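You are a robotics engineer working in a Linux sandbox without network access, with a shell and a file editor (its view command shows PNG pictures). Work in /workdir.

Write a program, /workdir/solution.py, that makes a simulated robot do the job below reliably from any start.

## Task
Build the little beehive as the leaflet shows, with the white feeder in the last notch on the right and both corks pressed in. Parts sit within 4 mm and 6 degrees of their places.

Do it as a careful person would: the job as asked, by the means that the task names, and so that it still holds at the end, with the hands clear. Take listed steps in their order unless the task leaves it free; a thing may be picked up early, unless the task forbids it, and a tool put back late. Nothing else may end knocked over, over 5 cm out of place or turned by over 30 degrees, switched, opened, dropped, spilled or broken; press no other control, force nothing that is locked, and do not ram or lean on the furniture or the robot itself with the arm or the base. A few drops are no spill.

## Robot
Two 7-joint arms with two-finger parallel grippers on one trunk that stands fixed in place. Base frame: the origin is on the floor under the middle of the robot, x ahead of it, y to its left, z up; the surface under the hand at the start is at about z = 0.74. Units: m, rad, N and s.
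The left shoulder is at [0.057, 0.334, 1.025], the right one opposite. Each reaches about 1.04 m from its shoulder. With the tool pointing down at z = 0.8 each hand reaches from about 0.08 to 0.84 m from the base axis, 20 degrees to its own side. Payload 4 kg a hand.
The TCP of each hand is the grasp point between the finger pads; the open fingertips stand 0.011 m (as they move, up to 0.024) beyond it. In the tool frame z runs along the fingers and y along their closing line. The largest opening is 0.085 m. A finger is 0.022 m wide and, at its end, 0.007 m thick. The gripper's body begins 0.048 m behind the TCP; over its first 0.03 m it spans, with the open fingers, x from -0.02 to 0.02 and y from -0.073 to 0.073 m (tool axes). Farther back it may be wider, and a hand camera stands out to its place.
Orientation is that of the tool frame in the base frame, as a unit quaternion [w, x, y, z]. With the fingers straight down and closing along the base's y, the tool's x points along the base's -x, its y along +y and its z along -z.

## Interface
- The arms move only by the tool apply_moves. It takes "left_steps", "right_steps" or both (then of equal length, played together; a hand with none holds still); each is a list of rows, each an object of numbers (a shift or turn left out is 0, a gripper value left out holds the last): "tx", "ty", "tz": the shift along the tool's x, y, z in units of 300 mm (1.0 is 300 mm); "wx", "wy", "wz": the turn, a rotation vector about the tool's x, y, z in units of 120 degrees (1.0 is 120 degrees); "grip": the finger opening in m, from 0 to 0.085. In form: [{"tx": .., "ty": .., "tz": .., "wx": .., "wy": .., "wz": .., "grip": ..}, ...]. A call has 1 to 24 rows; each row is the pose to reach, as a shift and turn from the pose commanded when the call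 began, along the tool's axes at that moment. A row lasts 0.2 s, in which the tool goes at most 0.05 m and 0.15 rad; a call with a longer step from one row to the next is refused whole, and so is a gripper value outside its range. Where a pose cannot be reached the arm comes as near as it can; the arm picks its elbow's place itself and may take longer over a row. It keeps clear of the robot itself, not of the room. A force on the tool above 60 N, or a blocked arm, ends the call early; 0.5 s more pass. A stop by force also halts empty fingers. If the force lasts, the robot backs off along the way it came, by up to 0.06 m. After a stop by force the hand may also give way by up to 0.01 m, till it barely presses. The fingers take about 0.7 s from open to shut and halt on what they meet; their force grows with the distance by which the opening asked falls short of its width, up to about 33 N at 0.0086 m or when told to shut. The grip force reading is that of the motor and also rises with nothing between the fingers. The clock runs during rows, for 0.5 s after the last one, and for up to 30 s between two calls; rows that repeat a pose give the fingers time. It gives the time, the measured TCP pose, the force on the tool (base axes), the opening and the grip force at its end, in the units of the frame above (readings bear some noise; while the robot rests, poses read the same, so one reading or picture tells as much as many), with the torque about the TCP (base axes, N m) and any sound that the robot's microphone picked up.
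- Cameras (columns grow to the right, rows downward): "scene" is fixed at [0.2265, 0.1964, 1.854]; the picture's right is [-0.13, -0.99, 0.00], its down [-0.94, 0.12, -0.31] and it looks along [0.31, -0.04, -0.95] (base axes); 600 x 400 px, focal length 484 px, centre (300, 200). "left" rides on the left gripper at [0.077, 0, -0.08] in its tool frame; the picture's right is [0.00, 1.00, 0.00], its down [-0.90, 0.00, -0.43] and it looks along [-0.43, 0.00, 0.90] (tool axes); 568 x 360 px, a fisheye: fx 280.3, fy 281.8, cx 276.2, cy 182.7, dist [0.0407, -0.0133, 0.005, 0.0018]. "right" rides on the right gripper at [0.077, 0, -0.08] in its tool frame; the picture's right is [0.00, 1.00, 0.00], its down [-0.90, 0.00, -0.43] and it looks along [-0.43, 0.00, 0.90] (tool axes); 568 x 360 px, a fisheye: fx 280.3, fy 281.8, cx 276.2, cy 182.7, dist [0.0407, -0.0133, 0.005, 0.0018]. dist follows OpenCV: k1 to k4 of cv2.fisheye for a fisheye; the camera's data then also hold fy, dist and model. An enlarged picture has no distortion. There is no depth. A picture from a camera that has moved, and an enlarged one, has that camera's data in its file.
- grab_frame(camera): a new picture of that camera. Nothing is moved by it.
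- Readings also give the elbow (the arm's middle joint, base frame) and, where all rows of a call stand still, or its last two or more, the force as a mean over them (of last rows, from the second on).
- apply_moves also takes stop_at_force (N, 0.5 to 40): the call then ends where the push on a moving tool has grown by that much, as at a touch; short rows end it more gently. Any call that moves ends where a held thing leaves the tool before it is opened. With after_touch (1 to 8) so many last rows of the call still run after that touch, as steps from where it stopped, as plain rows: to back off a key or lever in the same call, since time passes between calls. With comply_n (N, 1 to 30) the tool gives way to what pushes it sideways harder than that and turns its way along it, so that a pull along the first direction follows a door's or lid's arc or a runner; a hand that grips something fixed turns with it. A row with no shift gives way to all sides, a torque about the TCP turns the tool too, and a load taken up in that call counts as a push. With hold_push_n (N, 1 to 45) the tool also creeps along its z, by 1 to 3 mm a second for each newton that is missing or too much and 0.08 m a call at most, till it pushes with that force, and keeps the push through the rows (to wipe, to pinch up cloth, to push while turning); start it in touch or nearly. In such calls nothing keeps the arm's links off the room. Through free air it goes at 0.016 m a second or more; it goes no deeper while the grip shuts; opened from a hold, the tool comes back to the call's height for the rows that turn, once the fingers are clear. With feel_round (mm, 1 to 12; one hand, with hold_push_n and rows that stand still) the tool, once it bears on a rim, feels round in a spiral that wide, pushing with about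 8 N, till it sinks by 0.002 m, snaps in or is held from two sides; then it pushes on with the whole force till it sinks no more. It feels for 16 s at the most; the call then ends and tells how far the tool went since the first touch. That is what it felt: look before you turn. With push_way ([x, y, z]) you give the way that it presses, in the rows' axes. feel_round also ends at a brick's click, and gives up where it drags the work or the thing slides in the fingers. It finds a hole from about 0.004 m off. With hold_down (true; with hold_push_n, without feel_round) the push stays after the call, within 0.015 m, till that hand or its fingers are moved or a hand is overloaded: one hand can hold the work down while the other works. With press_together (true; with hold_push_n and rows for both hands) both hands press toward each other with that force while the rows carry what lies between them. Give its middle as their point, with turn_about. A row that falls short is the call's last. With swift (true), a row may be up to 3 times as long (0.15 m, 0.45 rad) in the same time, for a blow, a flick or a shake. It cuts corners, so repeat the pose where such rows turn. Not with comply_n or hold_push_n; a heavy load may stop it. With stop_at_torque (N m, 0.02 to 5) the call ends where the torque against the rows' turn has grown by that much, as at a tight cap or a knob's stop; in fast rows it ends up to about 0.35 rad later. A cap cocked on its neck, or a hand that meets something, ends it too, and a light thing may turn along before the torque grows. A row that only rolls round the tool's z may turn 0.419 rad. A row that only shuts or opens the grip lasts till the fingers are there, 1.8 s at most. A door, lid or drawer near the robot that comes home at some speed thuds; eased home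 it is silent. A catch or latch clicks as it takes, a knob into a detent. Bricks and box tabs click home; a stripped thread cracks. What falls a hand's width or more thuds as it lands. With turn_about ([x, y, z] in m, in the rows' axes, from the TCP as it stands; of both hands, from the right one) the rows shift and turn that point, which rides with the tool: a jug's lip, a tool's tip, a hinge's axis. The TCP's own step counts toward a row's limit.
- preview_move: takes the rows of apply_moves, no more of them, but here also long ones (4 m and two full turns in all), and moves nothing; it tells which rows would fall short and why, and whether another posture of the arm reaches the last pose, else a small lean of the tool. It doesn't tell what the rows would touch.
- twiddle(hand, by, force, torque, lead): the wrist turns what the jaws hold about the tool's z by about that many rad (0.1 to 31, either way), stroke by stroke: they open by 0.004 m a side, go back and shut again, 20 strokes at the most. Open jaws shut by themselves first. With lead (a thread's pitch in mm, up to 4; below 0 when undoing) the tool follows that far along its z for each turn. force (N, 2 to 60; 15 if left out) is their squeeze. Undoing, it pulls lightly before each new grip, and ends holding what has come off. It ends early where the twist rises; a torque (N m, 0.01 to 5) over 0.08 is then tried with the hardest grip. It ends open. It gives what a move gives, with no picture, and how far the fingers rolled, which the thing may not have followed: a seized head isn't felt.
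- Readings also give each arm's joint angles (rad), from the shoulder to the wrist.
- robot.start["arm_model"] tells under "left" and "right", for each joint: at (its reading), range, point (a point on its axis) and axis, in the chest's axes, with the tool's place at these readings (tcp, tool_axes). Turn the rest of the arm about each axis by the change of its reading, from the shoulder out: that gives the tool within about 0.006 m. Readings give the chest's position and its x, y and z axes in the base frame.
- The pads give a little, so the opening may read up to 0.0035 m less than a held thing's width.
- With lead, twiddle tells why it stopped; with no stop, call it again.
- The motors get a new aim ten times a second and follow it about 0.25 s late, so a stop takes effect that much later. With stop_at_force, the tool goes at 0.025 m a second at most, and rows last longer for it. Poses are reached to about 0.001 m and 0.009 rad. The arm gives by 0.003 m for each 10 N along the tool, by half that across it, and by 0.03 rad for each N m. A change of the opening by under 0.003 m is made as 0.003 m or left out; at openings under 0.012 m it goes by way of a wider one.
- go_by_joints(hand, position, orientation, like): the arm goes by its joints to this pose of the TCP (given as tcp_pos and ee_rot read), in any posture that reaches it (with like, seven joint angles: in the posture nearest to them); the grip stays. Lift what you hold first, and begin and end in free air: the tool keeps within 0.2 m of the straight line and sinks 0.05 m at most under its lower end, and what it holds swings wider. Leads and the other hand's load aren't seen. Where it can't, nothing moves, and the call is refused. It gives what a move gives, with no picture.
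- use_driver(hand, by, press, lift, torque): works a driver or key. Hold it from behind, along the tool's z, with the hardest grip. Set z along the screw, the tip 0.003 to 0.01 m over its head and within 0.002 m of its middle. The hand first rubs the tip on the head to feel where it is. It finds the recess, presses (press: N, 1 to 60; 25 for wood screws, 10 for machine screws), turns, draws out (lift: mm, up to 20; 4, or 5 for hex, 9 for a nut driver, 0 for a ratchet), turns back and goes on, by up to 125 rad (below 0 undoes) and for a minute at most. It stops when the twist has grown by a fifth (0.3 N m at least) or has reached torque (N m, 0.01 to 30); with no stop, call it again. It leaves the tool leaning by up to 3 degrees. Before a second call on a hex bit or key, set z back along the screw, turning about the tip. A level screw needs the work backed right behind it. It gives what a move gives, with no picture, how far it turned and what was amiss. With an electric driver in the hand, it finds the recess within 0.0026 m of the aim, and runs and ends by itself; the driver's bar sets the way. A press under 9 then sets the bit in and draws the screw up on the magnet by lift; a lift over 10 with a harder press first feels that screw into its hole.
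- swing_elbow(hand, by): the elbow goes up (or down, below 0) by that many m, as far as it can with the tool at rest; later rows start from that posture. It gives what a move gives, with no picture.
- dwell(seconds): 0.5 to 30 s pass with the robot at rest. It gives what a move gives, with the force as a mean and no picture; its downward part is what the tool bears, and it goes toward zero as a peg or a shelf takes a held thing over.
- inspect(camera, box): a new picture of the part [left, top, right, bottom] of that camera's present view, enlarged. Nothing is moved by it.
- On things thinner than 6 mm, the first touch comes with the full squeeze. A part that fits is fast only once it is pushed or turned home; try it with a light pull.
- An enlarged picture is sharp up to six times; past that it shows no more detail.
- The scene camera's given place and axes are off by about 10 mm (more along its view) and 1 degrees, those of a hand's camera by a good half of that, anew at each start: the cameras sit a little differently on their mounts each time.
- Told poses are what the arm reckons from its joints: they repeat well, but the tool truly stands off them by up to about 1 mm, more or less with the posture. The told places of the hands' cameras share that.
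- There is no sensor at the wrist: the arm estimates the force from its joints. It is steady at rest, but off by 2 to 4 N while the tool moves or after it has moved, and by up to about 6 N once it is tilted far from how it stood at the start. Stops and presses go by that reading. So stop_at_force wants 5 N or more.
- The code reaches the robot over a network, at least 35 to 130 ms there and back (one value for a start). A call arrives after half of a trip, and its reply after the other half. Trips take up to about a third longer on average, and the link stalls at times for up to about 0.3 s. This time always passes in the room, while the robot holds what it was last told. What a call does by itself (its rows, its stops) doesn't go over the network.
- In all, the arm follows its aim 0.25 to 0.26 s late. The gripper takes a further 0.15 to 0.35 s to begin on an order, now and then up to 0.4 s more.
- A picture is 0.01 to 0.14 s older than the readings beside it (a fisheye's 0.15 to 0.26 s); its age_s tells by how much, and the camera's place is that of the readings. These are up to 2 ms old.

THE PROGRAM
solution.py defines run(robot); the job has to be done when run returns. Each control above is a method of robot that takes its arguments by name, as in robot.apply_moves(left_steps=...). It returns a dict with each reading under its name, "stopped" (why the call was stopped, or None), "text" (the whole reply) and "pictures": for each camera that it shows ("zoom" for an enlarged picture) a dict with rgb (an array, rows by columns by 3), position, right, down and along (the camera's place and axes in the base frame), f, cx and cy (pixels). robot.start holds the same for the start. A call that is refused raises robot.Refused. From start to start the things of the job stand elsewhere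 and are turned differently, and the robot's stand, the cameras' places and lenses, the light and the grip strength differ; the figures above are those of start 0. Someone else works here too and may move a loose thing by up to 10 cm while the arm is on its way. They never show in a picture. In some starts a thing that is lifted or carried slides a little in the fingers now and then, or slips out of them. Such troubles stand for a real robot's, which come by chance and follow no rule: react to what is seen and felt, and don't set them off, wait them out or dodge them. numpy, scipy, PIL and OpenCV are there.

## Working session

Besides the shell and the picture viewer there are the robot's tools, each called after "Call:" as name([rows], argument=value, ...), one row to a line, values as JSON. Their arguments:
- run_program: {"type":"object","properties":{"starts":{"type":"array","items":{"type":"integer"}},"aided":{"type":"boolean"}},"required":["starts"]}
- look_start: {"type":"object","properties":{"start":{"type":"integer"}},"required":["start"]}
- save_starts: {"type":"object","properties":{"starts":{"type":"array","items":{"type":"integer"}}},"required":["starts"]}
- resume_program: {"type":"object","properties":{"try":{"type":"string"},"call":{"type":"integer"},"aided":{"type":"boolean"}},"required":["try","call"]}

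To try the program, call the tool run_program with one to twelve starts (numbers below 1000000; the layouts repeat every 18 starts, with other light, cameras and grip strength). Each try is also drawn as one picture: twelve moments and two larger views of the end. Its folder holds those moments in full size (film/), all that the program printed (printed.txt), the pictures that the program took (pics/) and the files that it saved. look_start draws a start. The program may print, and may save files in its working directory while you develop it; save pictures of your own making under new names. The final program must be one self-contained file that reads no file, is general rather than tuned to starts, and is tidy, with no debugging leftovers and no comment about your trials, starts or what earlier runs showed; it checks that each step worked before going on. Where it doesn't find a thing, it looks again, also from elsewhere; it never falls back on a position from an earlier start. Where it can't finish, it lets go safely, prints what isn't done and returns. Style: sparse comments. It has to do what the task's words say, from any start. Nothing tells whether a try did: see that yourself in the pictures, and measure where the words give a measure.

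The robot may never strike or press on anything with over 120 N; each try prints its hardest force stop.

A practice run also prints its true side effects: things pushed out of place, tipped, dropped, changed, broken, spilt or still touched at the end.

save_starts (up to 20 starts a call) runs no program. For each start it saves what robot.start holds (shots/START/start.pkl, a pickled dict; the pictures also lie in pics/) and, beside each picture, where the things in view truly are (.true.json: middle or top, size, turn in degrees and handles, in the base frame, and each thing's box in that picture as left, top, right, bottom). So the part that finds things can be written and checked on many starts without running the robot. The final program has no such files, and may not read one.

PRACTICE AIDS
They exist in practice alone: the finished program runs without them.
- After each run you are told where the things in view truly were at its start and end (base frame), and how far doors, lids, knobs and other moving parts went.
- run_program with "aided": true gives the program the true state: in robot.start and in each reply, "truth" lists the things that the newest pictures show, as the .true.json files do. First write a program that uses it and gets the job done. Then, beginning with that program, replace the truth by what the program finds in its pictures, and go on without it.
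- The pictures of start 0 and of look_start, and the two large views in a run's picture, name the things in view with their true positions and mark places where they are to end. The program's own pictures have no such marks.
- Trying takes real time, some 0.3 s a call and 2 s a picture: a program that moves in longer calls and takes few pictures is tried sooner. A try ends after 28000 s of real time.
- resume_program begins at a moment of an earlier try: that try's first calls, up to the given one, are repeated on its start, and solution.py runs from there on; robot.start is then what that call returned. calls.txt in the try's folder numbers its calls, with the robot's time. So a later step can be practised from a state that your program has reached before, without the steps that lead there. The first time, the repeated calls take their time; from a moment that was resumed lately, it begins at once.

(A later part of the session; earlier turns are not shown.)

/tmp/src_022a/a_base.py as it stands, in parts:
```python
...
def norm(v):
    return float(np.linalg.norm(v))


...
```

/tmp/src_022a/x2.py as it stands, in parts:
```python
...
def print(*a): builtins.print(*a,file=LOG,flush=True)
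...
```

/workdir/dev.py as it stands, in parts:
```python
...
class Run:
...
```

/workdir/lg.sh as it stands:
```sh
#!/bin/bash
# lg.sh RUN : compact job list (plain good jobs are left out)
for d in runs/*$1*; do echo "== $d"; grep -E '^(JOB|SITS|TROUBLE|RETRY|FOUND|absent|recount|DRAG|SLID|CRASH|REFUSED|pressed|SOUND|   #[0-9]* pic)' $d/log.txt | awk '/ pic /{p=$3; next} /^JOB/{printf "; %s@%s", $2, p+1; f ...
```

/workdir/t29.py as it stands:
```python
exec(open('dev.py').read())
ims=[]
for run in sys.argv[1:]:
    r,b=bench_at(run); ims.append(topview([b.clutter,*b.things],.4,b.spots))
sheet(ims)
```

Call:
run_program(starts=[0,2,5,7,8,10,14,15,16,17], aided=true)

```text
start 0: the program ran to its end; ended at 456 s after 221 calls; force stops 0; side effects: none; picture: runs/022_start0/film.png
truly, at the start (base frame, m): hive floor middle [0.605, 0.081, 0.753], turned -179.0 degrees; floor screen middle [0.426, 0.102, 0.748], turned -97.0 degrees; corner post middle [0.571, 0.518, 0.807], turned -38.0 degrees; corner post middle [0.378, 0.358, 0.807], turned -165.0 degrees; corner post middle [0.735, 0.544, 0.807], turned 83.0 degrees; corner post middle [0.482, 0.496, 0.807], turned -48.0 degrees; hive front middle [0.454, 0.357, 0.796], turned -95.0 degrees; hive back middle [0.607, 0.345, 0.796], turned -95.0 degrees; hive side middle [0.507, 0.353, 0.796], turned -95.0 degrees; hive side middle [0.557, 0.349, 0.796], turned -95.0 degrees; entrance gate middle [0.656, -0.062, 0.749], turned 88.0 degrees; comb frame middle [0.461, -0.131, 0.804], turned -90.0 degrees; comb frame middle [0.461, -0.171, 0.804], turned -90.0 degrees; comb frame middle [0.461, -0.211, 0.804], turned -90.0 degrees; comb frame middle [0.461, -0.251, 0.804], turned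 -90.0 degrees; comb frame middle [0.46, -0.291, 0.804], turned -90.0 degrees
truly, at the end (base frame, m): hive floor middle [0.605, 0.081, 0.753], turned -179.0 degrees; floor screen middle [0.606, 0.062, 0.768], turned -179.0 degrees; corner post middle [0.51, -0.006, 0.819], turned 1.0 degrees; corner post middle [0.703, -0.004, 0.819], turned 90.0 degrees; corner post middle [0.741, 0.015, 0.755], turned 17.0 degrees; corner post middle [0.508, 0.13, 0.819], turned -90.0 degrees; hive front middle [0.454, 0.357, 0.796], turned -95.0 degrees; hive back middle [0.607, 0.345, 0.796], turned -95.0 degrees; hive side middle [0.507, 0.353, 0.796], turned -95.0 degrees; hive side middle [0.557, 0.349, 0.796], turned -95.0 degrees; entrance gate middle [0.721, -0.095, 0.749], turned 87.0 degrees; comb frame middle [0.461, -0.131, 0.804], turned -90.0 degrees; comb frame middle [0.461, -0.171, 0.804], turned -90.0 degrees; comb frame middle [0.461, -0.211, 0.804], turned -90.0 degrees; comb frame middle [0.461, -0.251, 0.804], turned -90.0 degrees; comb frame middle [0.46, -0.291, 0.804], turned -90.0 degrees
Stopped: no way was found to take the post. Not done: 1 x post, 2 x side, 1 x back, 1 x front, 1 x gate, 5 x frame, 1 x feeder, 1 x roof, 2 x cork, pressing the corks.

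start 2: the program ran to its end; ended at 1367 s after 792 calls; force stops 0; side effects: none; picture: runs/022_start2/film.png
truly, at the start (base frame, m): hive floor middle [0.502, 0.05, 0.753], turned -90.0 degrees; floor screen middle [0.342, 0.116, 0.748], turned -88.0 degrees; corner post middle [0.642, 0.25, 0.807], turned 161.0 degrees; corner post middle [0.482, 0.515, 0.807], turned -80.0 degrees; corner post middle [0.657, 0.457, 0.807], turned 169.0 degrees; corner post middle [0.653, 0.363, 0.807], turned 42.0 degrees; hive front middle [0.359, 0.312, 0.796], turned -80.0 degrees; hive back middle [0.51, 0.337, 0.796], turned -80.0 degrees; hive side middle [0.412, 0.321, 0.796], turned -80.0 degrees; hive side middle [0.461, 0.329, 0.796], turned -80.0 degrees; entrance gate middle [0.73, 0.047, 0.743], turned 144.0 degrees; comb frame middle [0.352, -0.129, 0.804], turned -92.0 degrees; comb frame middle [0.35, -0.169, 0.804], turned -92.0 degrees; comb frame middle [0.348, -0.209, 0.804], turned -92.0 degrees; comb frame middle [0.347, -0.249, 0.804], turned -92.0 degrees; comb frame middle [0.345, -0.289, 0.804], turned -92.0 degrees
truly, at the end (base frame, m): hive floor middle [0.502, 0.05, 0.753], turned -90.0 degrees; floor screen middle [0.52, 0.05, 0.768], turned -90.0 degrees; corner post middle [0.588, 0.147, 0.819], turned -180.0 degrees; corner post middle [0.452, 0.147, 0.819], turned -90.0 degrees; corner post middle [0.588, -0.047, 0.819], turned 90.0 degrees; corner post middle [0.452, -0.047, 0.819], turned 0.0 degrees; hive front middle [0.446, 0.051, 0.816], turned -90.0 degrees; hive back middle [0.591, 0.051, 0.816], turned -90.0 degrees; hive side middle [0.521, 0.15, 0.816], turned 180.0 degrees; hive side middle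 [0.52, -0.05, 0.816], turned -180.0 degrees; entrance gate middle [0.434, 0.051, 0.8], turned -90.0 degrees; comb frame middle [0.52, 0.065, 0.834], turned -90.0 degrees; comb frame middle [0.52, 0.037, 0.834], turned -90.0 degrees; comb frame middle [0.52, 0.121, 0.834], turned -90.0 degrees; comb frame middle [0.52, 0.093, 0.834], turned -90.0 degrees; comb frame middle [0.52, 0.009, 0.834], turned -90.0 degrees
The hive is built.

start 5: the program ran to its end; ended at 1437 s after 794 calls; force stops 0; side effects: none; picture: runs/022_start5/film.png
truly, at the start (base frame, m): hive floor middle [0.544, -0.054, 0.753], turned -89.0 degrees; floor screen middle [0.381, -0.073, 0.748], turned -87.0 degrees; corner post middle [0.699, 0.411, 0.807], turned -32.0 degrees; corner post middle [0.741, 0.263, 0.755], turned -80.0 degrees; corner post middle [0.693, 0.229, 0.807], turned 88.0 degrees; corner post middle [0.476, 0.109, 0.807], turned -179.0 degrees; hive front middle [0.367, 0.235, 0.796], turned -93.0 degrees; hive back middle [0.52, 0.229, 0.796], turned -93.0 degrees; hive side middle [0.42, 0.233, 0.796], turned -93.0 degrees; hive side middle [0.47, 0.231, 0.796], turned -93.0 degrees; entrance gate middle [0.716, -0.002, 0.743], turned 29.0 degrees; comb frame middle [0.4, -0.292, 0.804], turned -91.0 degrees; comb frame middle [0.399, -0.332, 0.804], turned -91.0 degrees; comb frame middle [0.398, -0.372, 0.804], turned -91.0 degrees; comb frame middle [0.398, -0.412, 0.804], turned -91.0 degrees; comb frame middle [0.397, -0.452, 0.804], turned -91.0 degrees
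truly, at the end (base frame, m): hive floor middle [0.544, -0.054, 0.753], turned -89.0 degrees; floor screen middle [0.562, -0.054, 0.768], turned -89.0 degrees; corner post middle [0.492, 0.042, 0.819], turned -89.0 degrees; corner post middle [0.632, -0.15, 0.819], turned 91.0 degrees; corner post middle [0.496, -0.152, 0.819], turned 1.0 degrees; corner post middle [0.628, 0.044, 0.819], turned -179.0 degrees; hive front middle [0.488, -0.055, 0.816], turned -89.0 degrees; hive back middle [0.633, -0.053, 0.816], turned -89.0 degrees; hive side middle [0.564, -0.154, 0.816], turned -179.0 degrees; hive side middle [0.56, 0.046, 0.816], turned -179.0 degrees; entrance gate middle [0.476, -0.055, 0.8], turned -89.0 degrees; comb frame middle [0.561, 0.016, 0.834], turned -89.0 degrees; comb frame middle [0.562, -0.067, 0.834], turned -90.0 degrees; comb frame middle [0.563, -0.095, 0.834], turned -89.0 degrees; comb frame middle [0.562, -0.039, 0.834], turned -89.0 degrees; comb frame middle [0.561, -0.011, 0.834], turned -89.0 degrees
The hive is built.

start 7: the program ran to its end; ended at 1214 s after 704 calls; force stops 0; side effects: none; picture: runs/022_start7/film.png
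truly, at the start (base frame, m): hive floor middle [0.564, 0.079, 0.753], turned -91.0 degrees; floor screen middle [0.378, 0.097, 0.748], turned -177.0 degrees; corner post middle [0.484, 0.545, 0.807], turned -59.0 degrees; corner post middle [0.587, 0.6, 0.807], turned -95.0 degrees; corner post middle [0.725, 0.224, 0.807], turned 87.0 degrees; corner post middle [0.708, 0.01, 0.807], turned 74.0 degrees; hive front middle [0.389, 0.363, 0.796], turned -99.0 degrees; hive back middle [0.541, 0.341, 0.796], turned -99.0 degrees; hive side middle [0.442, 0.355, 0.796], turned -99.0 degrees; hive side middle [0.491, 0.348, 0.796], turned -99.0 degrees; entrance gate middle [0.763, 0.465, 0.743], turned -18.0 degrees; comb frame middle [0.409, -0.111, 0.804], turned -93.0 degrees; comb frame middle [0.408, -0.151, 0.804], turned -93.0 degrees; comb frame middle [0.406, -0.191, 0.804], turned -93.0 degrees; comb frame middle [0.404, -0.231, 0.804], turned -93.0 degrees; comb frame middle [0.402, -0.271, 0.804], turned -93.0 degrees
truly, at the end (base frame, m): hive floor middle [0.564, 0.079, 0.753], turned -91.0 degrees; floor screen middle [0.582, 0.079, 0.768], turned 90.0 degrees; corner post middle [0.516, 0.177, 0.819], turned -91.0 degrees; corner post middle [0.652, 0.175, 0.819], turned 180.0 degrees; corner post middle [0.513, -0.017, 0.819], turned -1.0 degrees; corner post middle [0.649, -0.019, 0.819], turned 90.0 degrees; hive front middle [0.509, 0.08, 0.816], turned -91.0 degrees; hive back middle [0.653, 0.078, 0.816], turned -91.0 degrees; hive side middle [0.584, 0.179, 0.816], turned 179.0 degrees; hive side middle [0.581, -0.021, 0.816], turned 179.0 degrees; entrance gate middle [0.496, 0.08, 0.8], turned -91.0 degrees; comb frame middle [0.584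, 0.149, 0.834], turned -91.0 degrees; comb frame middle [0.583, 0.121, 0.834], turned -91.0 degrees; comb frame middle [0.583, 0.093, 0.834], turned -91.0 degrees; comb frame middle [0.582, 0.065, 0.834], turned -91.0 degrees; comb frame middle [0.582, 0.037, 0.834], turned -90.0 degrees
The hive is built.

start 8: the program ran to its end; ended at 1568 s after 950 calls; force stops 0; side effects: none; picture: runs/022_start8/film.png
truly, at the start (base frame, m): hive floor middle [0.552, 0.0, 0.753], turned -90.0 degrees; floor screen middle [0.368, -0.034, 0.748], turned -67.0 degrees; corner post middle [0.695, 0.305, 0.807], turned -1.0 degrees; corner post middle [0.441, 0.159, 0.807], turned 94.0 degrees; corner post middle [0.496, 0.454, 0.807], turned 43.0 degrees; corner post middle [0.697, 0.444, 0.807], turned 63.0 degrees; hive front middle [0.376, 0.259, 0.796], turned -88.0 degrees; hive back middle [0.529, 0.265, 0.796], turned -88.0 degrees; hive side middle [0.43, 0.261, 0.796], turned -88.0 degrees; hive side middle [0.48, 0.263, 0.796], turned -88.0 degrees; entrance gate middle [0.407, 0.415, 0.743], turned 120.0 degrees; comb frame middle [0.408, -0.218, 0.804], turned -86.0 degrees; comb frame middle [0.411, -0.258, 0.804], turned -86.0 degrees; comb frame middle [0.414, -0.298, 0.804], turned -86.0 degrees; comb frame middle [0.417, -0.338, 0.804], turned -86.0 degrees; comb frame middle [0.421, -0.378, 0.804], turned -86.0 degrees
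truly, at the end (base frame, m): hive floor middle [0.548, 0.001, 0.753], turned -88.0 degrees; floor screen middle [0.566, 0.002, 0.768], turned -88.0 degrees; corner post middle [0.495, 0.097, 0.819], turned -88.0 degrees; corner post middle [0.638, -0.093, 0.819], turned 92.0 degrees; corner post middle [0.502, -0.097, 0.819], turned 1.0 degrees; corner post middle [0.631, 0.101, 0.819], turned -178.0 degrees; hive front middle [0.492, 0.0, 0.816], turned -88.0 degrees; hive back middle [0.638, 0.005, 0.816], turned -88.0 degrees; hive side middle [0.563, 0.102, 0.816], turned -178.0 degrees; hive side middle [0.57, -0.098, 0.816], turned -178.0 degrees; entrance gate middle [0.48, -0.001, 0.8], turned -88.0 degrees; comb frame middle [0.564, 0.072, 0.834], turned -88.0 degrees; comb frame middle [0.565, 0.044, 0.834], turned -88.0 degrees; comb frame middle [0.566, 0.016, 0.834], turned -88.0 degrees; comb frame middle [0.568, -0.04, 0.834], turned -88.0 degrees; comb frame middle [0.567, -0.012, 0.834], turned -88.0 degrees
solution.py:1871: RuntimeWarning: invalid value encountered in arccos
  np.degrees(np.arccos([-(T @ job.grasp.T)[2, 2] for T in (job.part.T, job.place.aim())])).round())  # DEV
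The hive is built.

start 10: the program ran to its end; ended at 1357 s after 767 calls; force stops 0; side effects: none; picture: runs/022_start10/film.png
truly, at the start (base frame, m): hive floor middle [0.598, 0.037, 0.753], turned -89.0 degrees; floor screen middle [0.415, 0.043, 0.748], turned -96.0 degrees; corner post middle [0.771, 0.273, 0.807], turned -10.0 degrees; corner post middle [0.743, 0.479, 0.807], turned 179.0 degrees; corner post middle [0.761, 0.018, 0.807], turned 41.0 degrees; corner post middle [0.743, 0.132, 0.807], turned 140.0 degrees; hive front middle [0.429, 0.369, 0.796], turned -105.0 degrees; hive back middle [0.577, 0.33, 0.796], turned -105.0 degrees; hive side middle [0.48, 0.355, 0.796], turned -105.0 degrees; hive side middle [0.529, 0.343, 0.796], turned -105.0 degrees; entrance gate middle [0.489, 0.2, 0.743], turned -107.0 degrees; comb frame middle [0.479, -0.179, 0.804], turned -97.0 degrees; comb frame middle [0.474, -0.219, 0.804], turned -97.0 degrees; comb frame middle [0.469, -0.259, 0.804], turned -97.0 degrees; comb frame middle [0.464, -0.298, 0.804], turned -97.0 degrees; comb frame middle [0.459, -0.338, 0.804], turned -97.0 degrees
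truly, at the end (base frame, m): hive floor middle [0.598, 0.037, 0.753], turned -89.0 degrees; floor screen middle [0.615, 0.037, 0.768], turned -90.0 degrees; corner post middle [0.549, -0.06, 0.819], turned -1.0 degrees; corner post middle [0.547, 0.134, 0.819], turned -89.0 degrees; corner post middle [0.685, -0.059, 0.819], turned 91.0 degrees; corner post middle [0.683, 0.135, 0.819], turned -179.0 degrees; hive front middle [0.542, 0.037, 0.816], turned -89.0 degrees; hive back middle [0.687, 0.038, 0.816], turned -89.0 degrees; hive side middle [0.618, -0.063, 0.816], turned -179.0 degrees; hive side middle [0.615, 0.137, 0.816], turned -179.0 degrees; entrance gate middle [0.529, 0.036, 0.8], turned -89.0 degrees; comb frame middle [0.615, 0.107, 0.834], turned -90.0 degrees; comb frame middle [0.616, 0.08, 0.834], turned -89.0 degrees; comb frame middle [0.615, 0.052, 0.834], turned -89.0 degrees; comb frame middle [0.616, 0.024, 0.834], turned -90.0 degrees; comb frame middle [0.617, -0.004, 0.834], turned -89.0 degrees
The hive is built.

start 14: the program ran to its end; ended at 1366 s after 733 calls; force stops 0; side effects: none; picture: runs/022_start14/film.png
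truly, at the start (base frame, m): hive floor middle [0.547, 0.111, 0.753], turned 16.0 degrees; floor screen middle [0.33, 0.147, 0.748], turned 4.0 degrees; corner post middle [0.52, 0.577, 0.807], turned -124.0 degrees; corner post middle [0.495, 0.303, 0.803], turned 177.0 degrees; corner post middle [0.676, 0.445, 0.807], turned 134.0 degrees; corner post middle [0.642, 0.377, 0.807], turned -79.0 degrees; hive front middle [0.312, 0.388, 0.796], turned -91.0 degrees; hive back middle [0.461, 0.386, 0.796], turned -91.0 degrees; hive side middle [0.365, 0.387, 0.796], turned -91.0 degrees; hive side middle [0.415, 0.387, 0.796], turned -91.0 degrees; entrance gate middle [0.659, 0.571, 0.743], turned 20.0 degrees; comb frame middle [0.362, -0.082, 0.804], turned -91.0 degrees; comb frame middle [0.361, -0.122, 0.804], turned -91.0 degrees; comb frame middle [0.36, -0.162, 0.804], turned -91.0 degrees; comb frame middle [0.36, -0.202, 0.804], turned -91.0 degrees; comb frame middle [0.359, -0.242, 0.804], turned -91.0 degrees
truly, at the end (base frame, m): hive floor middle [0.547, 0.111, 0.753], turned 16.0 degrees; floor screen middle [0.543, 0.128, 0.768], turned 16.0 degrees; corner post middle [0.617, 0.22, 0.819], turned -164.0 degrees; corner post middle [0.468, 0.036, 0.819], turned 15.0 degrees; corner post middle [0.654, 0.089, 0.819], turned 107.0 degrees; corner post middle [0.43, 0.167, 0.819], turned -74.0 degrees; hive front middle [0.562, 0.056, 0.816], turned 16.0 degrees; hive back middle [0.523, 0.196, 0.816], turned -164.0 degrees; hive side middle [0.446, 0.101, 0.816], turned -74.0 degrees; hive side middle [0.638, 0.156, 0.816], turned -74.0 degrees; entrance gate middle [0.566, 0.044, 0.8], turned 16.0 degrees; comb frame middle [0.475,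 0.107, 0.834], turned 16.0 degrees; comb frame middle [0.346, -0.091, 0.803], turned -73.0 degrees; comb frame middle [0.528, 0.125, 0.834], turned 15.0 degrees; comb frame middle [0.502, 0.115, 0.834], turned 16.0 degrees; comb frame middle [0.555, 0.131, 0.834], turned 16.0 degrees
Stopped: a frame was not found. Not done: 1 x frame, 1 x feeder, 1 x roof, 2 x cork, pressing the corks.

start 15: the program ran to its end; ended at 1366 s after 782 calls; force stops 0; side effects: none; picture: runs/022_start15/film.png
truly, at the start (base frame, m): hive floor middle [0.557, -0.015, 0.753], turned -91.0 degrees; floor screen middle [0.374, -0.025, 0.748], turned 180.0 degrees; corner post middle [0.759, 0.51, 0.755], turned 117.0 degrees; corner post middle [0.609, 0.509, 0.807], turned -99.0 degrees; corner post middle [0.327, 0.291, 0.807], turned 87.0 degrees; corner post middle [0.338, 0.131, 0.807], turned -106.0 degrees; hive front middle [0.411, 0.272, 0.796], turned -96.0 degrees; hive back middle [0.563, 0.256, 0.796], turned -96.0 degrees; hive side middle [0.464, 0.266, 0.796], turned -96.0 degrees; hive side middle [0.513, 0.261, 0.796], turned -96.0 degrees; entrance gate middle [0.797, 0.041, 0.743], turned -84.0 degrees; comb frame middle [0.397, -0.22, 0.804], turned -84.0 degrees; comb frame middle [0.401, -0.26, 0.804], turned -84.0 degrees; comb frame middle [0.405, -0.299, 0.804], turned -84.0 degrees; comb frame middle [0.409, -0.339, 0.804], turned -84.0 degrees; comb frame middle [0.413, -0.379, 0.804], turned -84.0 degrees
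truly, at the end (base frame, m): hive floor middle [0.557, -0.015, 0.753], turned -91.0 degrees; floor screen middle [0.574, -0.016, 0.768], turned -91.0 degrees; corner post middle [0.505, -0.112, 0.819], turned -1.0 degrees; corner post middle [0.644, 0.08, 0.819], turned 179.0 degrees; corner post middle [0.641, -0.114, 0.819], turned 89.0 degrees; corner post middle [0.508, 0.082, 0.819], turned -91.0 degrees; hive front middle [0.5, -0.014, 0.816], turned -91.0 degrees; hive back middle [0.646, -0.017, 0.816], turned -91.0 degrees; hive side middle [0.573, -0.116, 0.816], turned 179.0 degrees; hive side middle [0.577, 0.084, 0.816], turned 179.0 degrees; entrance gate middle [0.487, -0.015, 0.8], turned -91.0 degrees; comb frame middle [0.576, 0.054, 0.834], turned -91.0 degrees; comb frame middle [0.575, 0.026, 0.834], turned -91.0 degrees; comb frame middle [0.575, -0.002, 0.834], turned -91.0 degrees; comb frame middle [0.574, -0.03, 0.834], turned -91.0 degrees; comb frame middle [0.574, -0.058, 0.834], turned -91.0 degrees
The hive is built.

start 16: the program ran to its end; ended at 1393 s after 801 calls; force stops 0; side effects: none; picture: runs/022_start16/film.png
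truly, at the start (base frame, m): hive floor middle [0.621, 0.107, 0.753], turned 87.0 degrees; floor screen middle [0.408, 0.117, 0.748], turned 47.0 degrees; corner post middle [0.544, 0.578, 0.807], turned 151.0 degrees; corner post middle [0.61, 0.605, 0.807], turned -68.0 degrees; corner post middle [0.719, 0.359, 0.807], turned -133.0 degrees; corner post middle [0.468, 0.485, 0.807], turned -101.0 degrees; hive front middle [0.395, 0.317, 0.796], turned -80.0 degrees; hive back middle [0.546, 0.343, 0.796], turned -80.0 degrees; hive side middle [0.447, 0.326, 0.796], turned -80.0 degrees; hive side middle [0.497, 0.335, 0.796], turned -80.0 degrees; entrance gate middle [0.704, 0.5, 0.743], turned -4.0 degrees; comb frame middle [0.409, -0.122, 0.804], turned -92.0 degrees; comb frame middle [0.408, -0.162, 0.804], turned -92.0 degrees; comb frame middle [0.406, -0.202, 0.804], turned -92.0 degrees; comb frame middle [0.404, -0.242, 0.804], turned -92.0 degrees; comb frame middle [0.402, -0.282, 0.804], turned -92.0 degrees
truly, at the end (base frame, m): hive floor middle [0.621, 0.107, 0.753], turned 87.0 degrees; floor screen middle [0.603, 0.108, 0.768], turned 86.0 degrees; corner post middle [0.665, 0.007, 0.819], turned 87.0 degrees; corner post middle [0.529, 0.015, 0.819], turned -3.0 degrees; corner post middle [0.677, 0.201, 0.819], turned 177.0 degrees; corner post middle [0.541, 0.209, 0.819], turned -93.0 degrees; hive front middle [0.677, 0.103, 0.816], turned 87.0 degrees; hive back middle [0.532, 0.112, 0.816], turned -93.0 degrees; hive side middle [0.609, 0.208, 0.816], turned -4.0 degrees; hive side middle [0.597, 0.008, 0.816], turned 177.0 degrees; entrance gate middle [0.69, 0.102, 0.8], turned 87.0 degrees; comb frame middle [0.6, 0.038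, 0.834], turned -94.0 degrees; comb frame middle [0.6, 0.066, 0.834], turned -93.0 degrees; comb frame middle [0.601, 0.093, 0.834], turned -93.0 degrees; comb frame middle [0.604, 0.121, 0.834], turned -93.0 degrees; comb frame middle [0.606, 0.149, 0.834], turned -93.0 degrees
The hive is built.

start 17: the program ran to its end; ended at 1270 s after 739 calls; force stops 0; side effects: none; picture: runs/022_start17/film.png
truly, at the start (base frame, m): hive floor middle [0.651, -0.063, 0.753], turned -89.0 degrees; floor screen middle [0.442, 0.049, 0.748], turned -93.0 degrees; corner post middle [0.679, 0.185, 0.823], turned 92.0 degrees; corner post middle [0.74, 0.097, 0.807], turned -105.0 degrees; corner post middle [0.776, 0.341, 0.807], turned -163.0 degrees; corner post middle [0.761, 0.405, 0.807], turned 159.0 degrees; hive front middle [0.442, 0.316, 0.796], turned -118.0 degrees; hive back middle [0.577, 0.243, 0.796], turned -118.0 degrees; hive side middle [0.489, 0.291, 0.796], turned -118.0 degrees; hive side middle [0.533, 0.267, 0.796], turned -118.0 degrees; entrance gate middle [0.532, 0.107, 0.743], turned 102.0 degrees; comb frame middle [0.456, -0.244, 0.804], turned -90.0 degrees; comb frame middle [0.456, -0.284, 0.804], turned -90.0 degrees; comb frame middle [0.456, -0.324, 0.804], turned -90.0 degrees; comb frame middle [0.456, -0.364, 0.804], turned -90.0 degrees; comb frame middle [0.456, -0.404, 0.804], turned -90.0 degrees
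truly, at the end (base frame, m): hive floor middle [0.651, -0.063, 0.753], turned -89.0 degrees; floor screen middle [0.669, -0.062, 0.768], turned -89.0 degrees; corner post middle [0.739, -0.159, 0.819], turned 91.0 degrees; corner post middle [0.599, 0.033, 0.819], turned -89.0 degrees; corner post middle [0.735, 0.035, 0.819], turned -178.0 degrees; corner post middle [0.603, -0.161, 0.819], turned 1.0 degrees; hive front middle [0.595, -0.064, 0.816], turned -89.0 degrees; hive back middle [0.74, -0.061, 0.816], turned -89.0 degrees; hive side middle [0.672, -0.162, 0.816], turned -179.0 degrees; hive side middle [0.668, 0.037, 0.816], turned -179.0 degrees; entrance gate middle [0.582, -0.064, 0.8], turned -89.0 degrees; comb frame middle [0.667, 0.008, 0.834], turned -89.0 degrees; comb frame middle [0.668, -0.021, 0.834], turned -89.0 degrees; comb frame middle [0.668, -0.048, 0.834], turned -89.0 degrees; comb frame middle [0.669, -0.077, 0.834], turned -89.0 degrees; comb frame middle [0.67, -0.105, 0.834], turned -89.0 degrees
The hive is built.
```

```bash
cd /workdir; cp -r src /tmp/src_022; ./lg.sh 022_
```

```text
== runs/022_start0
 |FOUND  frame 0.62 frame 0.53 frame 0.64 frame 0.64 side 0.65 post 0.64 []; gate@22>table |TROUBLE the gate is not where it was |recount []; screen@30; post@40; post@48; post@55 |SOUND 'thud' |TROUBLE a part slipped out |recount []; post@61 slid(-1,3,-0°) |recount []
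== runs/022_start10
 |FOUND  []; screen@22 slid(0,3,-1°); post@32; post@39; post@49; post@56; side@66; side@78 slid(2,5,-0°); back@90; front@102; gate@115>table; gate@122>rack; gate@131>front; frame@144; frame@152; frame@163; frame@174; frame@182; feeder@193; roof@205; cork@218>roof; cork@225>roof pressed(True,True) pressed(True,True)
== runs/022_start14
 |FOUND  back 0.60 []; screen@22; post@30; post@37; post@45; post@52; side@60 slid(0,11,0°); side@75; back@90; front@102 slid(2,4,-1°); gate@114>strip; gate@123>front; frame@133; frame@141 |TROUBLE a part slipped out |recount []; frame@147; frame@160 |absent ['feeder'] |recount []; frame@165 |TROUBLE a part slipped out |recount ['frame'] |recount ['frame'] |recount ['frame'] |recount ['frame'] |recount ['frame']; frame@196; frame@205 |recount ['frame'] |recount ['frame'] |recount ['frame'] |recount ['frame']
== runs/022_start15
 |FOUND  []; screen@22; post@29; post@39; post@47; post@54>table; post@61; side@72; side@85; back@97; front@110; gate@122>rack |REFUSED [1.195 0.816 0.    1.017 0.637 1.197 1.642]; gate@130>front; gate@131>front; frame@143; frame@152; frame@161; frame@169; frame@177; feeder@186; roof@197; cork@208>roof; cork@217>roof pressed(True,True) pressed(True,True)
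== runs/022_start16
 |FOUND  []; screen@22 |TROUBLE a part slipped out |recount []; screen@29; post@36; post@43; post@50; post@58; side@68; side@80; back@93; front@108 |recount [] |DRAG [-0.    0.11  0.  ] |recount []; gate@131>strip RETRY(24) RETRY(23) slid(-2,4,2°); gate@151>front slid(-0,3,-1°); frame@161; frame@172 sits(2.6,q0.8); frame@183; frame@195; frame@203; feeder@211 slid(3,5,0°); roof@219 slid(-0,3,-0°) slid(1,-3,0°); cork@233>roof; cork@240>roof pressed(True,True) pressed(True,True)
== runs/022_start17
 |FOUND  []; screen@22; post@29; post@36 slid(-1,4,0°); post@47; post@54; side@64; side@76; back@88; front@102 slid(-2,6,0°); gate@117>rack |TROUBLE a part slipped out |recount []; gate@129>front; frame@139; frame@147; frame@158; frame@166; frame@175; feeder@186; roof@194; cork@207>roof; cork@214>roof pressed(True,True) pressed(True,True)
== runs/022_start2
 |FOUND  []; screen@22; post@30; post@37; post@44; post@54; side@62; side@76; back@91; front@104 slid(-1,5,0°); gate@116>table; gate@124>rack |TROUBLE a part slipped out |recount []; gate@132>rack; gate@142>front; frame@152; frame@160; frame@168; frame@176; frame@187; feeder@195; roof@206; cork@219>roof; cork@226>roof pressed(True,True) pressed(True,True)
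== runs/022_start5
 |FOUND  frame 0.65 []; gate@22>table; screen@29; post@36; post@43; post@52; post@59>table; post@69 slid(-3,2,-0°); side@78; side@91; back@106; front@119; front@120; front@121; gate@133>rack; gate@142>front; frame@155; frame@163; frame@171; frame@179 |absent ['feeder'] |recount []; frame@184; frame@192; feeder@200; roof@211; cork@221>roof; cork@228>roof pressed(True,True) pressed(True,True)
== runs/022_start7
 |FOUND  []; screen@22; post@29; post@38; post@48; post@55; side@62; side@77; back@89; front@101; gate@113>rack; gate@122>front; frame@132; frame@140; frame@150; frame@158; frame@169; feeder@177; roof@188 sits(2.3,q0.9); cork@198>roof; cork@205>roof pressed(True,True) pressed(True,True)
== runs/022_start8
 |FOUND  []; cork@22>table; screen@28; post@35; post@45; post@55; post@65; side@73 slid(-1,3,2°) slid(0,12,0°) slid(11,-6,-27°) slid(-2,-12,-4°) RETRY(17) slid(8,11,-15°) RETRY(10) RETRY(10) RETRY(110) RETRY(110) RETRY(109) RETRY(109) RETRY(109) |TROUBLE the side does not go in |recount [] |absent ['back'] |recount []; side@146; side@161 |absent ['back'] |recount []; side@167; back@179; front@191; gate@203>rack; gate@214>front; gate@216>front; frame@226; frame@234; frame@242; frame@253; frame@261; feeder@269; roof@277; cork@287>roof; cork@296>roof pressed(True,True) pressed(True,True)
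```

```bash
cd /workdir; awk '/^JOB/{n++} n>=5' runs/022_start0/log.txt | grep -v 'host\|held' | cut -c1-170 | sed -n '1,32p'; timeout 100 python3 t29.py 022_start0; cp v/m.png v/a.png; cat ov.py; awk '/pic 165$/{f=1} f' runs/022_start14/log.txt | cut -c1-170 | head -28
```

```text
JOB post [0.737 0.542 0.806] to floor left 1.3 0.03 [15. 15.]
   #164 341s/637 l jgo [677.  226.4 953.5] F [-1.6 -0.2 -0.1] o 0.0848 q [ 0.12  0.74 -0.01  1.07 -0.07  1.21 -0.06]
   #165 343s/639 l jgo [711.8 545.4 948.4] F [-1.3  0.3 -0.7] o 0.0848 q [-0.39  0.82 -0.02  0.97 -0.12  1.12  0.53]
   #166 pic 55
spot post 0.82 [ 0.1  1.1 -0.3] [-0.1  0.2 -0.3]
   #167 345s/643 l grip 0.054 [712.1 545.  947.9] F [-1.4  0.5 -0.9] o 0.054
   #168 348s/645 l move stop_at_f=7.0 [726.3 544.2 899.8] F [-0.8  0.6  0.6] o 0.054
   #169 pic 56
spot post 0.7 [-0.3  0.2 -0.2] [-0.  -0.   0.2]
   #170 352s/652 l move stop_at_f=7.0 [727.6 545.2 892.9] F [-0.1 -0.7  0.1] o 0.054
   #171 353s/653 l move stop_at_f=7.0 [733.  544.3 871.6] F [-0.3  0.2  0. ] o 0.054
   #172 355s/655 l move stop_at_f=7.0 [735.6 543.7 860.3] F [0.1 0.6 0.9] o 0.054
   #173 357s/657 l grip 0.000 [735.5 544.  860.8] F [-0.3  0.4 -0.2] o 0.03
   #174 359s/660 l move stop_at_f=12 [735.1 544.2 895.5] F [0.  0.3 0.3] o 0.03
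   #175 361s/664 l move [ 734.   544.7 1055.7] F [-0.4  0.3 -2. ] o 0.03
SOUND 'thud'
TROUBLE a part slipped out
   #177 367s/671 l grip 0.054 [ 736.3   72.9 1030.7] F [-1.7  0.6 -0.7] o 0.0544
   #178 368s/672 l grip 0.085 [ 736.3   72.9 1030.7] F [-1.6  0.5 -0.7] o 0.0852
   #179 371s/675 l jgo [ 537.5   99.4 1098.4] F [-0.4  0.8 -0.5] o 0.0852 q [ 0.41  0.27 -0.04  1.43  0.01  1.09 -0.01]
   #180 pic 57
   #181 373s/678 l jgo [ 664.4  226.8 1098.1] F [-1.7  0.   0.2] o 0.0852 q [ 0.16  0.48 -0.    1.13 -0.    1.19  0.01]
   #182 pic 58
   #183 376s/682 l jgo [ 669.5  -37.8 1098.1] F [-0.5  1.2  0.1] o 0.0852 q [ 0.53  0.79 -0.03  0.56  0.03  1.44 -0.01]
   #184 pic 59
   #185 378s/685 l move [ 676.3   94.9 1098.7] F [-1.7 -1.   1.3] o 0.0852
   #186 pic 60
search post [0.41, 0.41, 0.3, 0.89]
recount []
JOB post [0.38  0.356 0.806] to floor left 1.4 0.03 [15. 15.]
   #187 394s/710 l jgo [385.4 333.3 948.3] F [ 0.6 -0.4  1.1] o 0.0852 q [ 0.25  0.24  0.05  1.97  0.26  1.06 -2.17]
   #188 pic 61
# ov.py RUN pic ids... : overlays
exec(open('dev.py').read())
r=Run(sys.argv[1]); ims=[]
for a in sys.argv[2:]:
    i=int(a.rstrip('r')); v=r.view(i); sc=[k for k in r.K if k[1]=='scene' and k[0]<=i] or [k for k in r.K if k[1]=='scene'][:1]
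    im=v.rgb.copy() if a[-1]=='r' else drawb(v,[Body(k,T) for k,T in sc[-1][2]]); cv2.putText(im,a,(5,25),0,0.8,(255,255,0),2); ims.append(im)
sheet(ims)
   #527 pic 165
spot frame 0.84 [-1.4 -1.1  0.6] [ 0.2  0.2 -0. ]
   #528 939s/1453 l grip 0.028 [ 361.5 -121.8  952.7] F [-0.8  0.3  0.1] o 0.0278
   #529 942s/1455 l move stop_at_f=7.0 [ 360.  -123.4  903.8] F [ 1.4  1.9 -0.8] o 0.0278
   #530 pic 166
spot frame 0.84 [ 0.3  0.4 -0. ] [-0.  0.  0.]
   #531 943s/1458 l move stop_at_f=7.0 [ 360.6 -123.2  897.8] F [-1.4  2.   1. ] o 0.0278
   #532 945s/1459 l move stop_at_f=7.0 [ 360.5 -122.9  874.8] F [-1.   1.9  0.2] o 0.0278
   #533 947s/1460 l move stop_at_f=7.0 [ 360.1 -122.2  863.6] F [-0.4  0.9  0.1] o 0.0278
   #534 948s/1461 l grip 0.000 [ 360.8 -123.2  863.8] F [1.5 1.7 1.1] o 0.0118
   #535 954s/1467 l move stop_at_f=12 [ 361.1 -123.3  979.1] F [-2.9  0.   0.9] o 0.0118
   #536 954s/1468 l move stop_at_f=12 [ 360.9 -123.4  984.2] F [-0.6 -0.1 -1.2] o 0.0118
   #537 955s/1470 l move [ 361.  -123.5 1019.1] F [-0.4  0.4 -0.4] o 0.0118
   #538 957s/1471 l jgo [ 398.1  -90.3 1031.1] F [-1.1  1.4 -0.8] o 0.0 q [ 0.88  0.58 -0.02  1.11  0.01  1.46 -1.17] STOP stopped (left hand): the held thing left the to
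TROUBLE a part slipped out
   #539 958s/1472 l grip 0.028 [ 397.   -91.1 1031. ] F [-0.8  1.   0.7] o 0.0281
   #540 960s/1473 l grip 0.085 [ 397.   -91.1 1031. ] F [-0.8  1.1  0.6] o 0.0851
   #541 964s/1476 l jgo [ 520.5  244.3 1066.8] F [0.  1.6 0.3] o 0.0851 q [ 0.18  0.38  0.01  1.31 -0.01  1.45 -1.16]
   #542 966s/1478 l jgo [ 397.   528.1 1088.7] F [-1.6  0.9  1. ] o 0.0851 q [-0.49  0.19  0.05  1.51 -0.01  1.44 -1.16]
   #543 969s/1480 l jgo [ 159.6  625.5 1095.7] F [-0.5  2.  -1. ] o 0.0851 q [-1.06 -0.    0.19  1.7   0.    1.44 -1.17]
   #544 971s/1482 r jgo [ 313.6 -475.6 1099.4] F [0.6 0.4 0.4] o 0.0851 q [-0.41 -0.14  0.12  1.82  0.    1.34  0.08]
   #545 974s/1484 r jgo [ 327.4 -274.6 1100.7] F [-0.4  0.5  1.2] o 0.0851 q [ 0.24 -0.27  0.04  1.93 -0.    1.25  0.05]
   #546 976s/1485 r jgo [ 211.1 -126.2 1098.1] F [ 2.  -0.3  1.4] o 0.0851 q [ 0.89 -0.4  -0.02  2.05 -0.01  1.15  0.02]
   #547 pic 167
   #548 979s/1489 r jgo [ 340.4   15.6 1098.6] F [ 0.5 -0.1  0.3] o 0.0851 q [ 0.86  0.07 -0.03  1.68  0.    1.04  0.  ]
   #549 pic 168
   #550 982s/1493 r jgo [ 458.4  -92.7 1098.5] F [0.4 1.8 0.5] o 0.0851 q [ 0.53  0.12 -0.    1.62 -0.    1.05  0.01]
   #551 pic 169
```

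View /workdir/v/a.png

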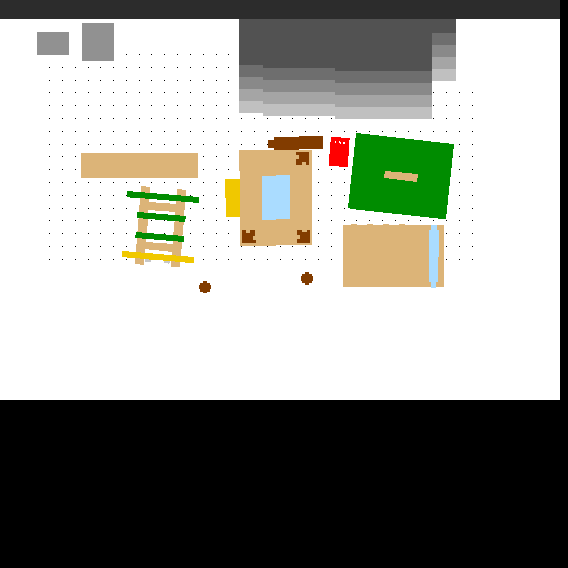

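```bash
cd /workdir; timeout 100 python3 ov.py 022_start14 167 169r 171r; cp v/m.png v/a.png; awk '/pic 73$/{f=1} f' runs/022_start8/log.txt | grep -v host | cut -c1-150 | head -75
```

```text
   #232 pic 73
spot side 0.91 [-0.2  0.2 -0.7] [-0.  -0.   0.1]
   #233 438s/784 l grip 0.036 [479.1 262.6 923.9] F [ 1.4 -1.7  2.4] o 0.036
   #234 441s/786 l move stop_at_f=7.0 [478.8 262.9 873.6] F [ 0.2 -1.2  3. ] o 0.036
   #235 pic 74
spot side 0.93 [ 0.1 -0.3  0.2] [-0.  0.  0.]
   #236 442s/790 l move stop_at_f=7.0 [479.5 262.3 868. ] F [ 0.2 -1.   2.4] o 0.036
   #237 444s/791 l move stop_at_f=7.0 [479.3 262.5 845.6] F [-0.6 -1.5  1.3] o 0.036
   #238 445s/792 l move stop_at_f=7.0 [479.4 262.3 833.5] F [-0.9 -1.3  2.8] o 0.036
   #239 447s/794 l grip 0.000 [479.5 262.3 833.6] F [-0.5 -1.3  2.8] o 0.0119
   #240 449s/797 l move stop_at_f=12 [479.3 262.2 878.9] F [0.8 0.4 0.6] o 0.0119
   #241 451s/799 l move [ 479.2  262.6 1038.6] F [ 0.6 -0.8  0.4] o 0.0119
   #242 455s/804 l jgo [ 569.4   99.3 1039.8] F [2.5 0.4 0.3] o 0.0119 q [ 0.42  0.62 -0.    1.    0.    1.52 -0.43]
   #243 456s/805 l move [ 569.4   99.6 1004.9] F [1.8 0.2 1.2] o 0.0119
   #244 pic 75
   held 0.81 [-0.8  0.4 -0.2] [-0.1 -0.   0.1] off [ -0.6   0.5 150.1] [ 0.1 -0.2  0.2]
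   #245 458s/810 l move stop_at_f=7.0 [569.9  99.1 983.4] F [ 0.  -0.5  0.5] o 0.0119
   #246 pic 76
   held 0.82 [ 1.7 -0.1 -0.2] [ 0.  -0.7 -0. ] off [  0.9  -0.2 128.2] [ 0.1 -0.8  0.2]
   #247 460s/814 l move stop_at_f=7.0 [570.4  99.6 978.5] F [-0.4 -0.6 -0.6] o 0.0119
   #248 pic 77
SLID side [-0.7 -0.1  2.6] [-0.   1.5 -0.1]
   held 0.85 [ 0.7 -0.2 -2.1] [ 0.  -0.8 -0. ] off [  1.   -0.1 121.1] [-0.2 -0.7 -0.3]
   #249 461s/817 l move stop_at_f=7.0 [570.7  99.5 980.4] F [ 0.3  0.3 -1.2] o 0.0119
   #250 pic 78
   held 0.84 [0.8 0.2 0.1] [-0.  -0.2  0.1] off [  1.1  -0.2 123.3] [-0.3 -0.3 -0.3]
   #251 462s/821 l move stop_at_f=7.0 [570.6  99.3 980.2] F [ 1.  -0.1 -1.7] o 0.0119
   #252 pic 79
   held 0.79 [-0. -0. -0.] [-0. -0. -0.] off [  0.2   0.3 123.2] [0.2 0.1 0.3]
   #253 464s/825 l move stop_at_f=7.0 [570.7  99.3 980.1] F [ 0.9  0.1 -1.7] o 0.0119
   #254 pic 80
   held 0.79 [ 0.   0.1 -0. ] [-0.  -0.1  0. ] off [  0.4   0.3 123.1] [0.2 0.  0.3]
   #255 467s/830 l move stop_at_f=7.0 [570.2  99.3 971.4] F [ 1.7 -2.2  0.9] o 0.0119 STOP stopped in row 8 (left hand): the force on the tool changed
   #256 pic 81
   held 0.77 [ 0.1 -0.1  0.3] [ 0. -0. -0.] off [ -0.    0.2 114.6] [ 0.2  0.  -0.2]
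   #257 469s/835 l move stop_at_f=7.0 [570.5  98.9 954.4] F [ 1.  -0.8  1.2] o 0.0119 STOP stopped in row 6 (left hand): the force on the tool changed
   #258 470s/837 l move stop_at_f=12.0 [569.7  99.7 944.6] F [ 1.4 -1.2  4.4] o 0.0119
   #259 pic 82
SLID side [ 0.3 -0.2 11.5] [-0.   0.4 -0.1]
   held 0.56 [ -0.4   0.  -11.9] [ 0.  -0.   0.1] off [-0.9  0.3 75.8] [ 0.1 -0.   0.4]
   #260 472s/842 l move stop_at_f=7.0 [571.1 100.3 929.6] F [ 0.9 -1.4  6.2] o 0.0119
   #261 pic 83
SLID side [11.   0.1 -5.9] [  0.  -27.2   0. ]
   held 0.71 [-29.5  -0.1  15.4] [-0.  27.2 -0.1] off [-29.1   0.4  76.4] [-0.1 27.3  0.1]
   #262 475s/847 l move stop_at_f=7.0 [568.4 100.3 919.8] F [ 0.8 -0.4  3.3] o 0.0119 STOP stopped in row 5 (left hand): the force on the tool changed
   #263 477s/851 l move stop_at_f=12.0 [559.3  99.7 890.3] F [ 3.8 -1.7  5.3] o 0.0119
   #264 pic 84
SLID side [ -1.8  -0.1 -12.5] [ 0.1 -4.2 -0.1]
   held 0.73 [-13.5   0.1  10.7] [-0.   4.2  0.1] off [-9.  -0.3 43.9] [-0.4  3.8  0.1]
   #265 479s/858 l move stop_at_f=7.0 [562.6  99.8 863.7] F [0.8 0.8 4.4] o 0.0119 STOP stopped in row 8 (left hand): the force on the tool changed 
   #266 481s/860 l move stop_at_f=12.0 [562.5  99.5 863.4] F [ 1.4 -0.2  4.1] o 0.0119 STOP stopped in row 3 (left hand): the force on the tool change
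RETRY side 0.01721098760127071
   #267 486s/867 l move stop_at_f=15 [562.6 100.  980.7] F [1.  0.  2.8] o 0.0119
   #268 487s/869 l move stop_at_f=15 [562.6  99.  996.3] F [-0.1 -0.9  3.1] o 0.0119
   #269 pic 85
SLID side [ 7.5 -0.1 11.1] [ -0.1 -15.2   0.1]
   held 0.84 [-11.3   0.1  -2.8] [-0.  15.2 -0.1] off [-10.1  -0.7 147.1] [ 0.  15.5 -0.9]
   #270 489s/874 l move stop_at_f=7.0 [550.6  99.8 997.2] F [-0.7 -1.1  3.4] o 0.0119
   #271 pic 86
   held 0.85 [ 0.5 -0.4  0.4] [ 0.1 -0.1 -0.2] off [ -0.5   0.9 149.9] [ 0.3  0.4 -0.5]
   #272 492s/878 l move stop_at_f=7.0 [550.4  99.3 976.5] F [ 0.1 -0.4  4.3] o 0.0119
   #273 pic 87
   held 0.85 [-0.4  0.4 -0.6] [-0.1  0.3  0. ] off [ -0.2   0.1 128.9] [-0.2  0.3  0.1]
   #274 493s/882 l move stop_at_f=7.0 [550.   99.  970.2] F [-0.6 -0.7  4.6] o 0.0119
   #275 pic 88
   held 0.85 [0.2 0.  0.2] [-0.  -0.1  0. ] off [ -0.3  -0.2 122.6] [-0.1  0.2  0.1]
   #276 496s/887 l move stop_at_f=7.0 [549.7  98.6 959.2] F [ 0.  -2.   3.9] o 0.0119
   #277 pic 89
   held 0.85 [-0.   0.1  0. ] [-0. -0.  0.] off [ -0.6  -0.5 111.5] [-0.1  0.3  0.1]
   #278 498s/892 l move stop_at_f=7.0 [549.6  98.2 933.1] F [-0.5 -0.8  3.7] o 0.0119
   #279 pic 90
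   held 0.82 [-0.1  0.1  0.3] [-0.  -0.1  0. ] off [-0.4 -1.9 84.9] [0.  0.  0.2]
   #280 501s/899 l move stop_at_f=7.0 [550.2 100.8 906.2] F [-1.1 -0.6  3.2] o 0.0119
   #281 pic 91
   held 0.86 [ 0.3 -0.3  0.3] [ 0.1 -0.1 -0. ] off [ 0.3  0.9 58.9] [ 0.2  0.  -0.4]
```

View /workdir/v/a.png

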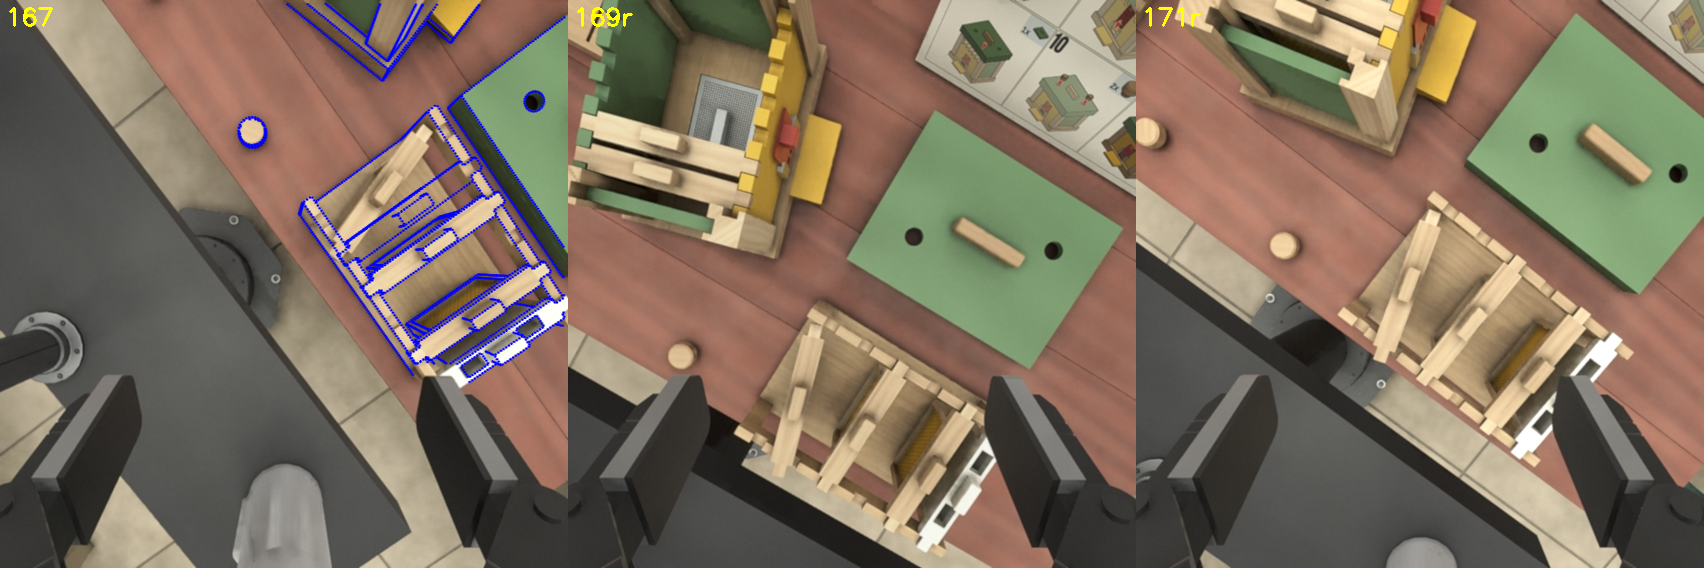

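```bash
cd /workdir; timeout 100 python3 ov.py 022_start8 80 80r 82r 83r 91r 100r; cat > t46.py <<'EOF'
exec(open('dev.py').read())
r=Run(sys.argv[1])
for p in map(int,sys.argv[3:]):
    tool=r.meta[p][3]
    print(p,(tool[:3,3]*1000).round(1),[(t['name'][-4:],(np.array(t['centre'])*1000).round(1).tolist(),t.get('turn'),t['tilt']) for t in r.meta[p][5] if any(k in t['name'] for k in sys.argv[2].split(',')) and norm(np.array(t['centre'][:2])-tool[:2,3])<.12])
EOF
python3 t46.py 022_start8 side,post 79 81 82 83 84 91 100
```

```text
79 [570.6  99.3 980.2] [('post', [502.0, 97.0, 819.0], None, 0), ('post', [638.0, 97.0, 819.0], None, 0), ('side', [570.0, 100.0, 942.0], None, 2)]
81 [570.2  99.3 971.4] [('post', [502.0, 97.0, 819.0], None, 0), ('post', [638.0, 97.0, 819.0], None, 0), ('side', [569.0, 99.0, 934.0], None, 2)]
82 [569.7  99.7 944.6] [('post', [498.0, 97.0, 820.0], None, 4), ('post', [638.0, 97.0, 819.0], None, 0), ('side', [563.0, 100.0, 910.0], None, 29)]
83 [571.1 100.3 929.6] [('post', [496.0, 97.0, 820.0], None, 6), ('post', [638.0, 97.0, 819.0], None, 0), ('side', [562.0, 100.0, 898.0], None, 41)]
84 [559.3  99.7 890.3] [('post', [486.0, 97.0, 821.0], None, 12), ('post', [640.0, 98.0, 821.0], None, 6), ('side', [563.0, 100.0, 859.0], None, 25)]
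91 [550.2 100.8 906.2] [('post', [491.0, 97.0, 824.0], None, 7), ('post', [634.0, 99.0, 819.0], None, 0), ('side', [564.0, 101.0, 879.0], None, 6)]
100 [548.6 101.1 933.1] [('post', [491.0, 97.0, 823.0], None, 6), ('post', [633.0, 100.0, 819.0], None, 0), ('side', [563.0, 102.0, 905.0], None, 6)]
```

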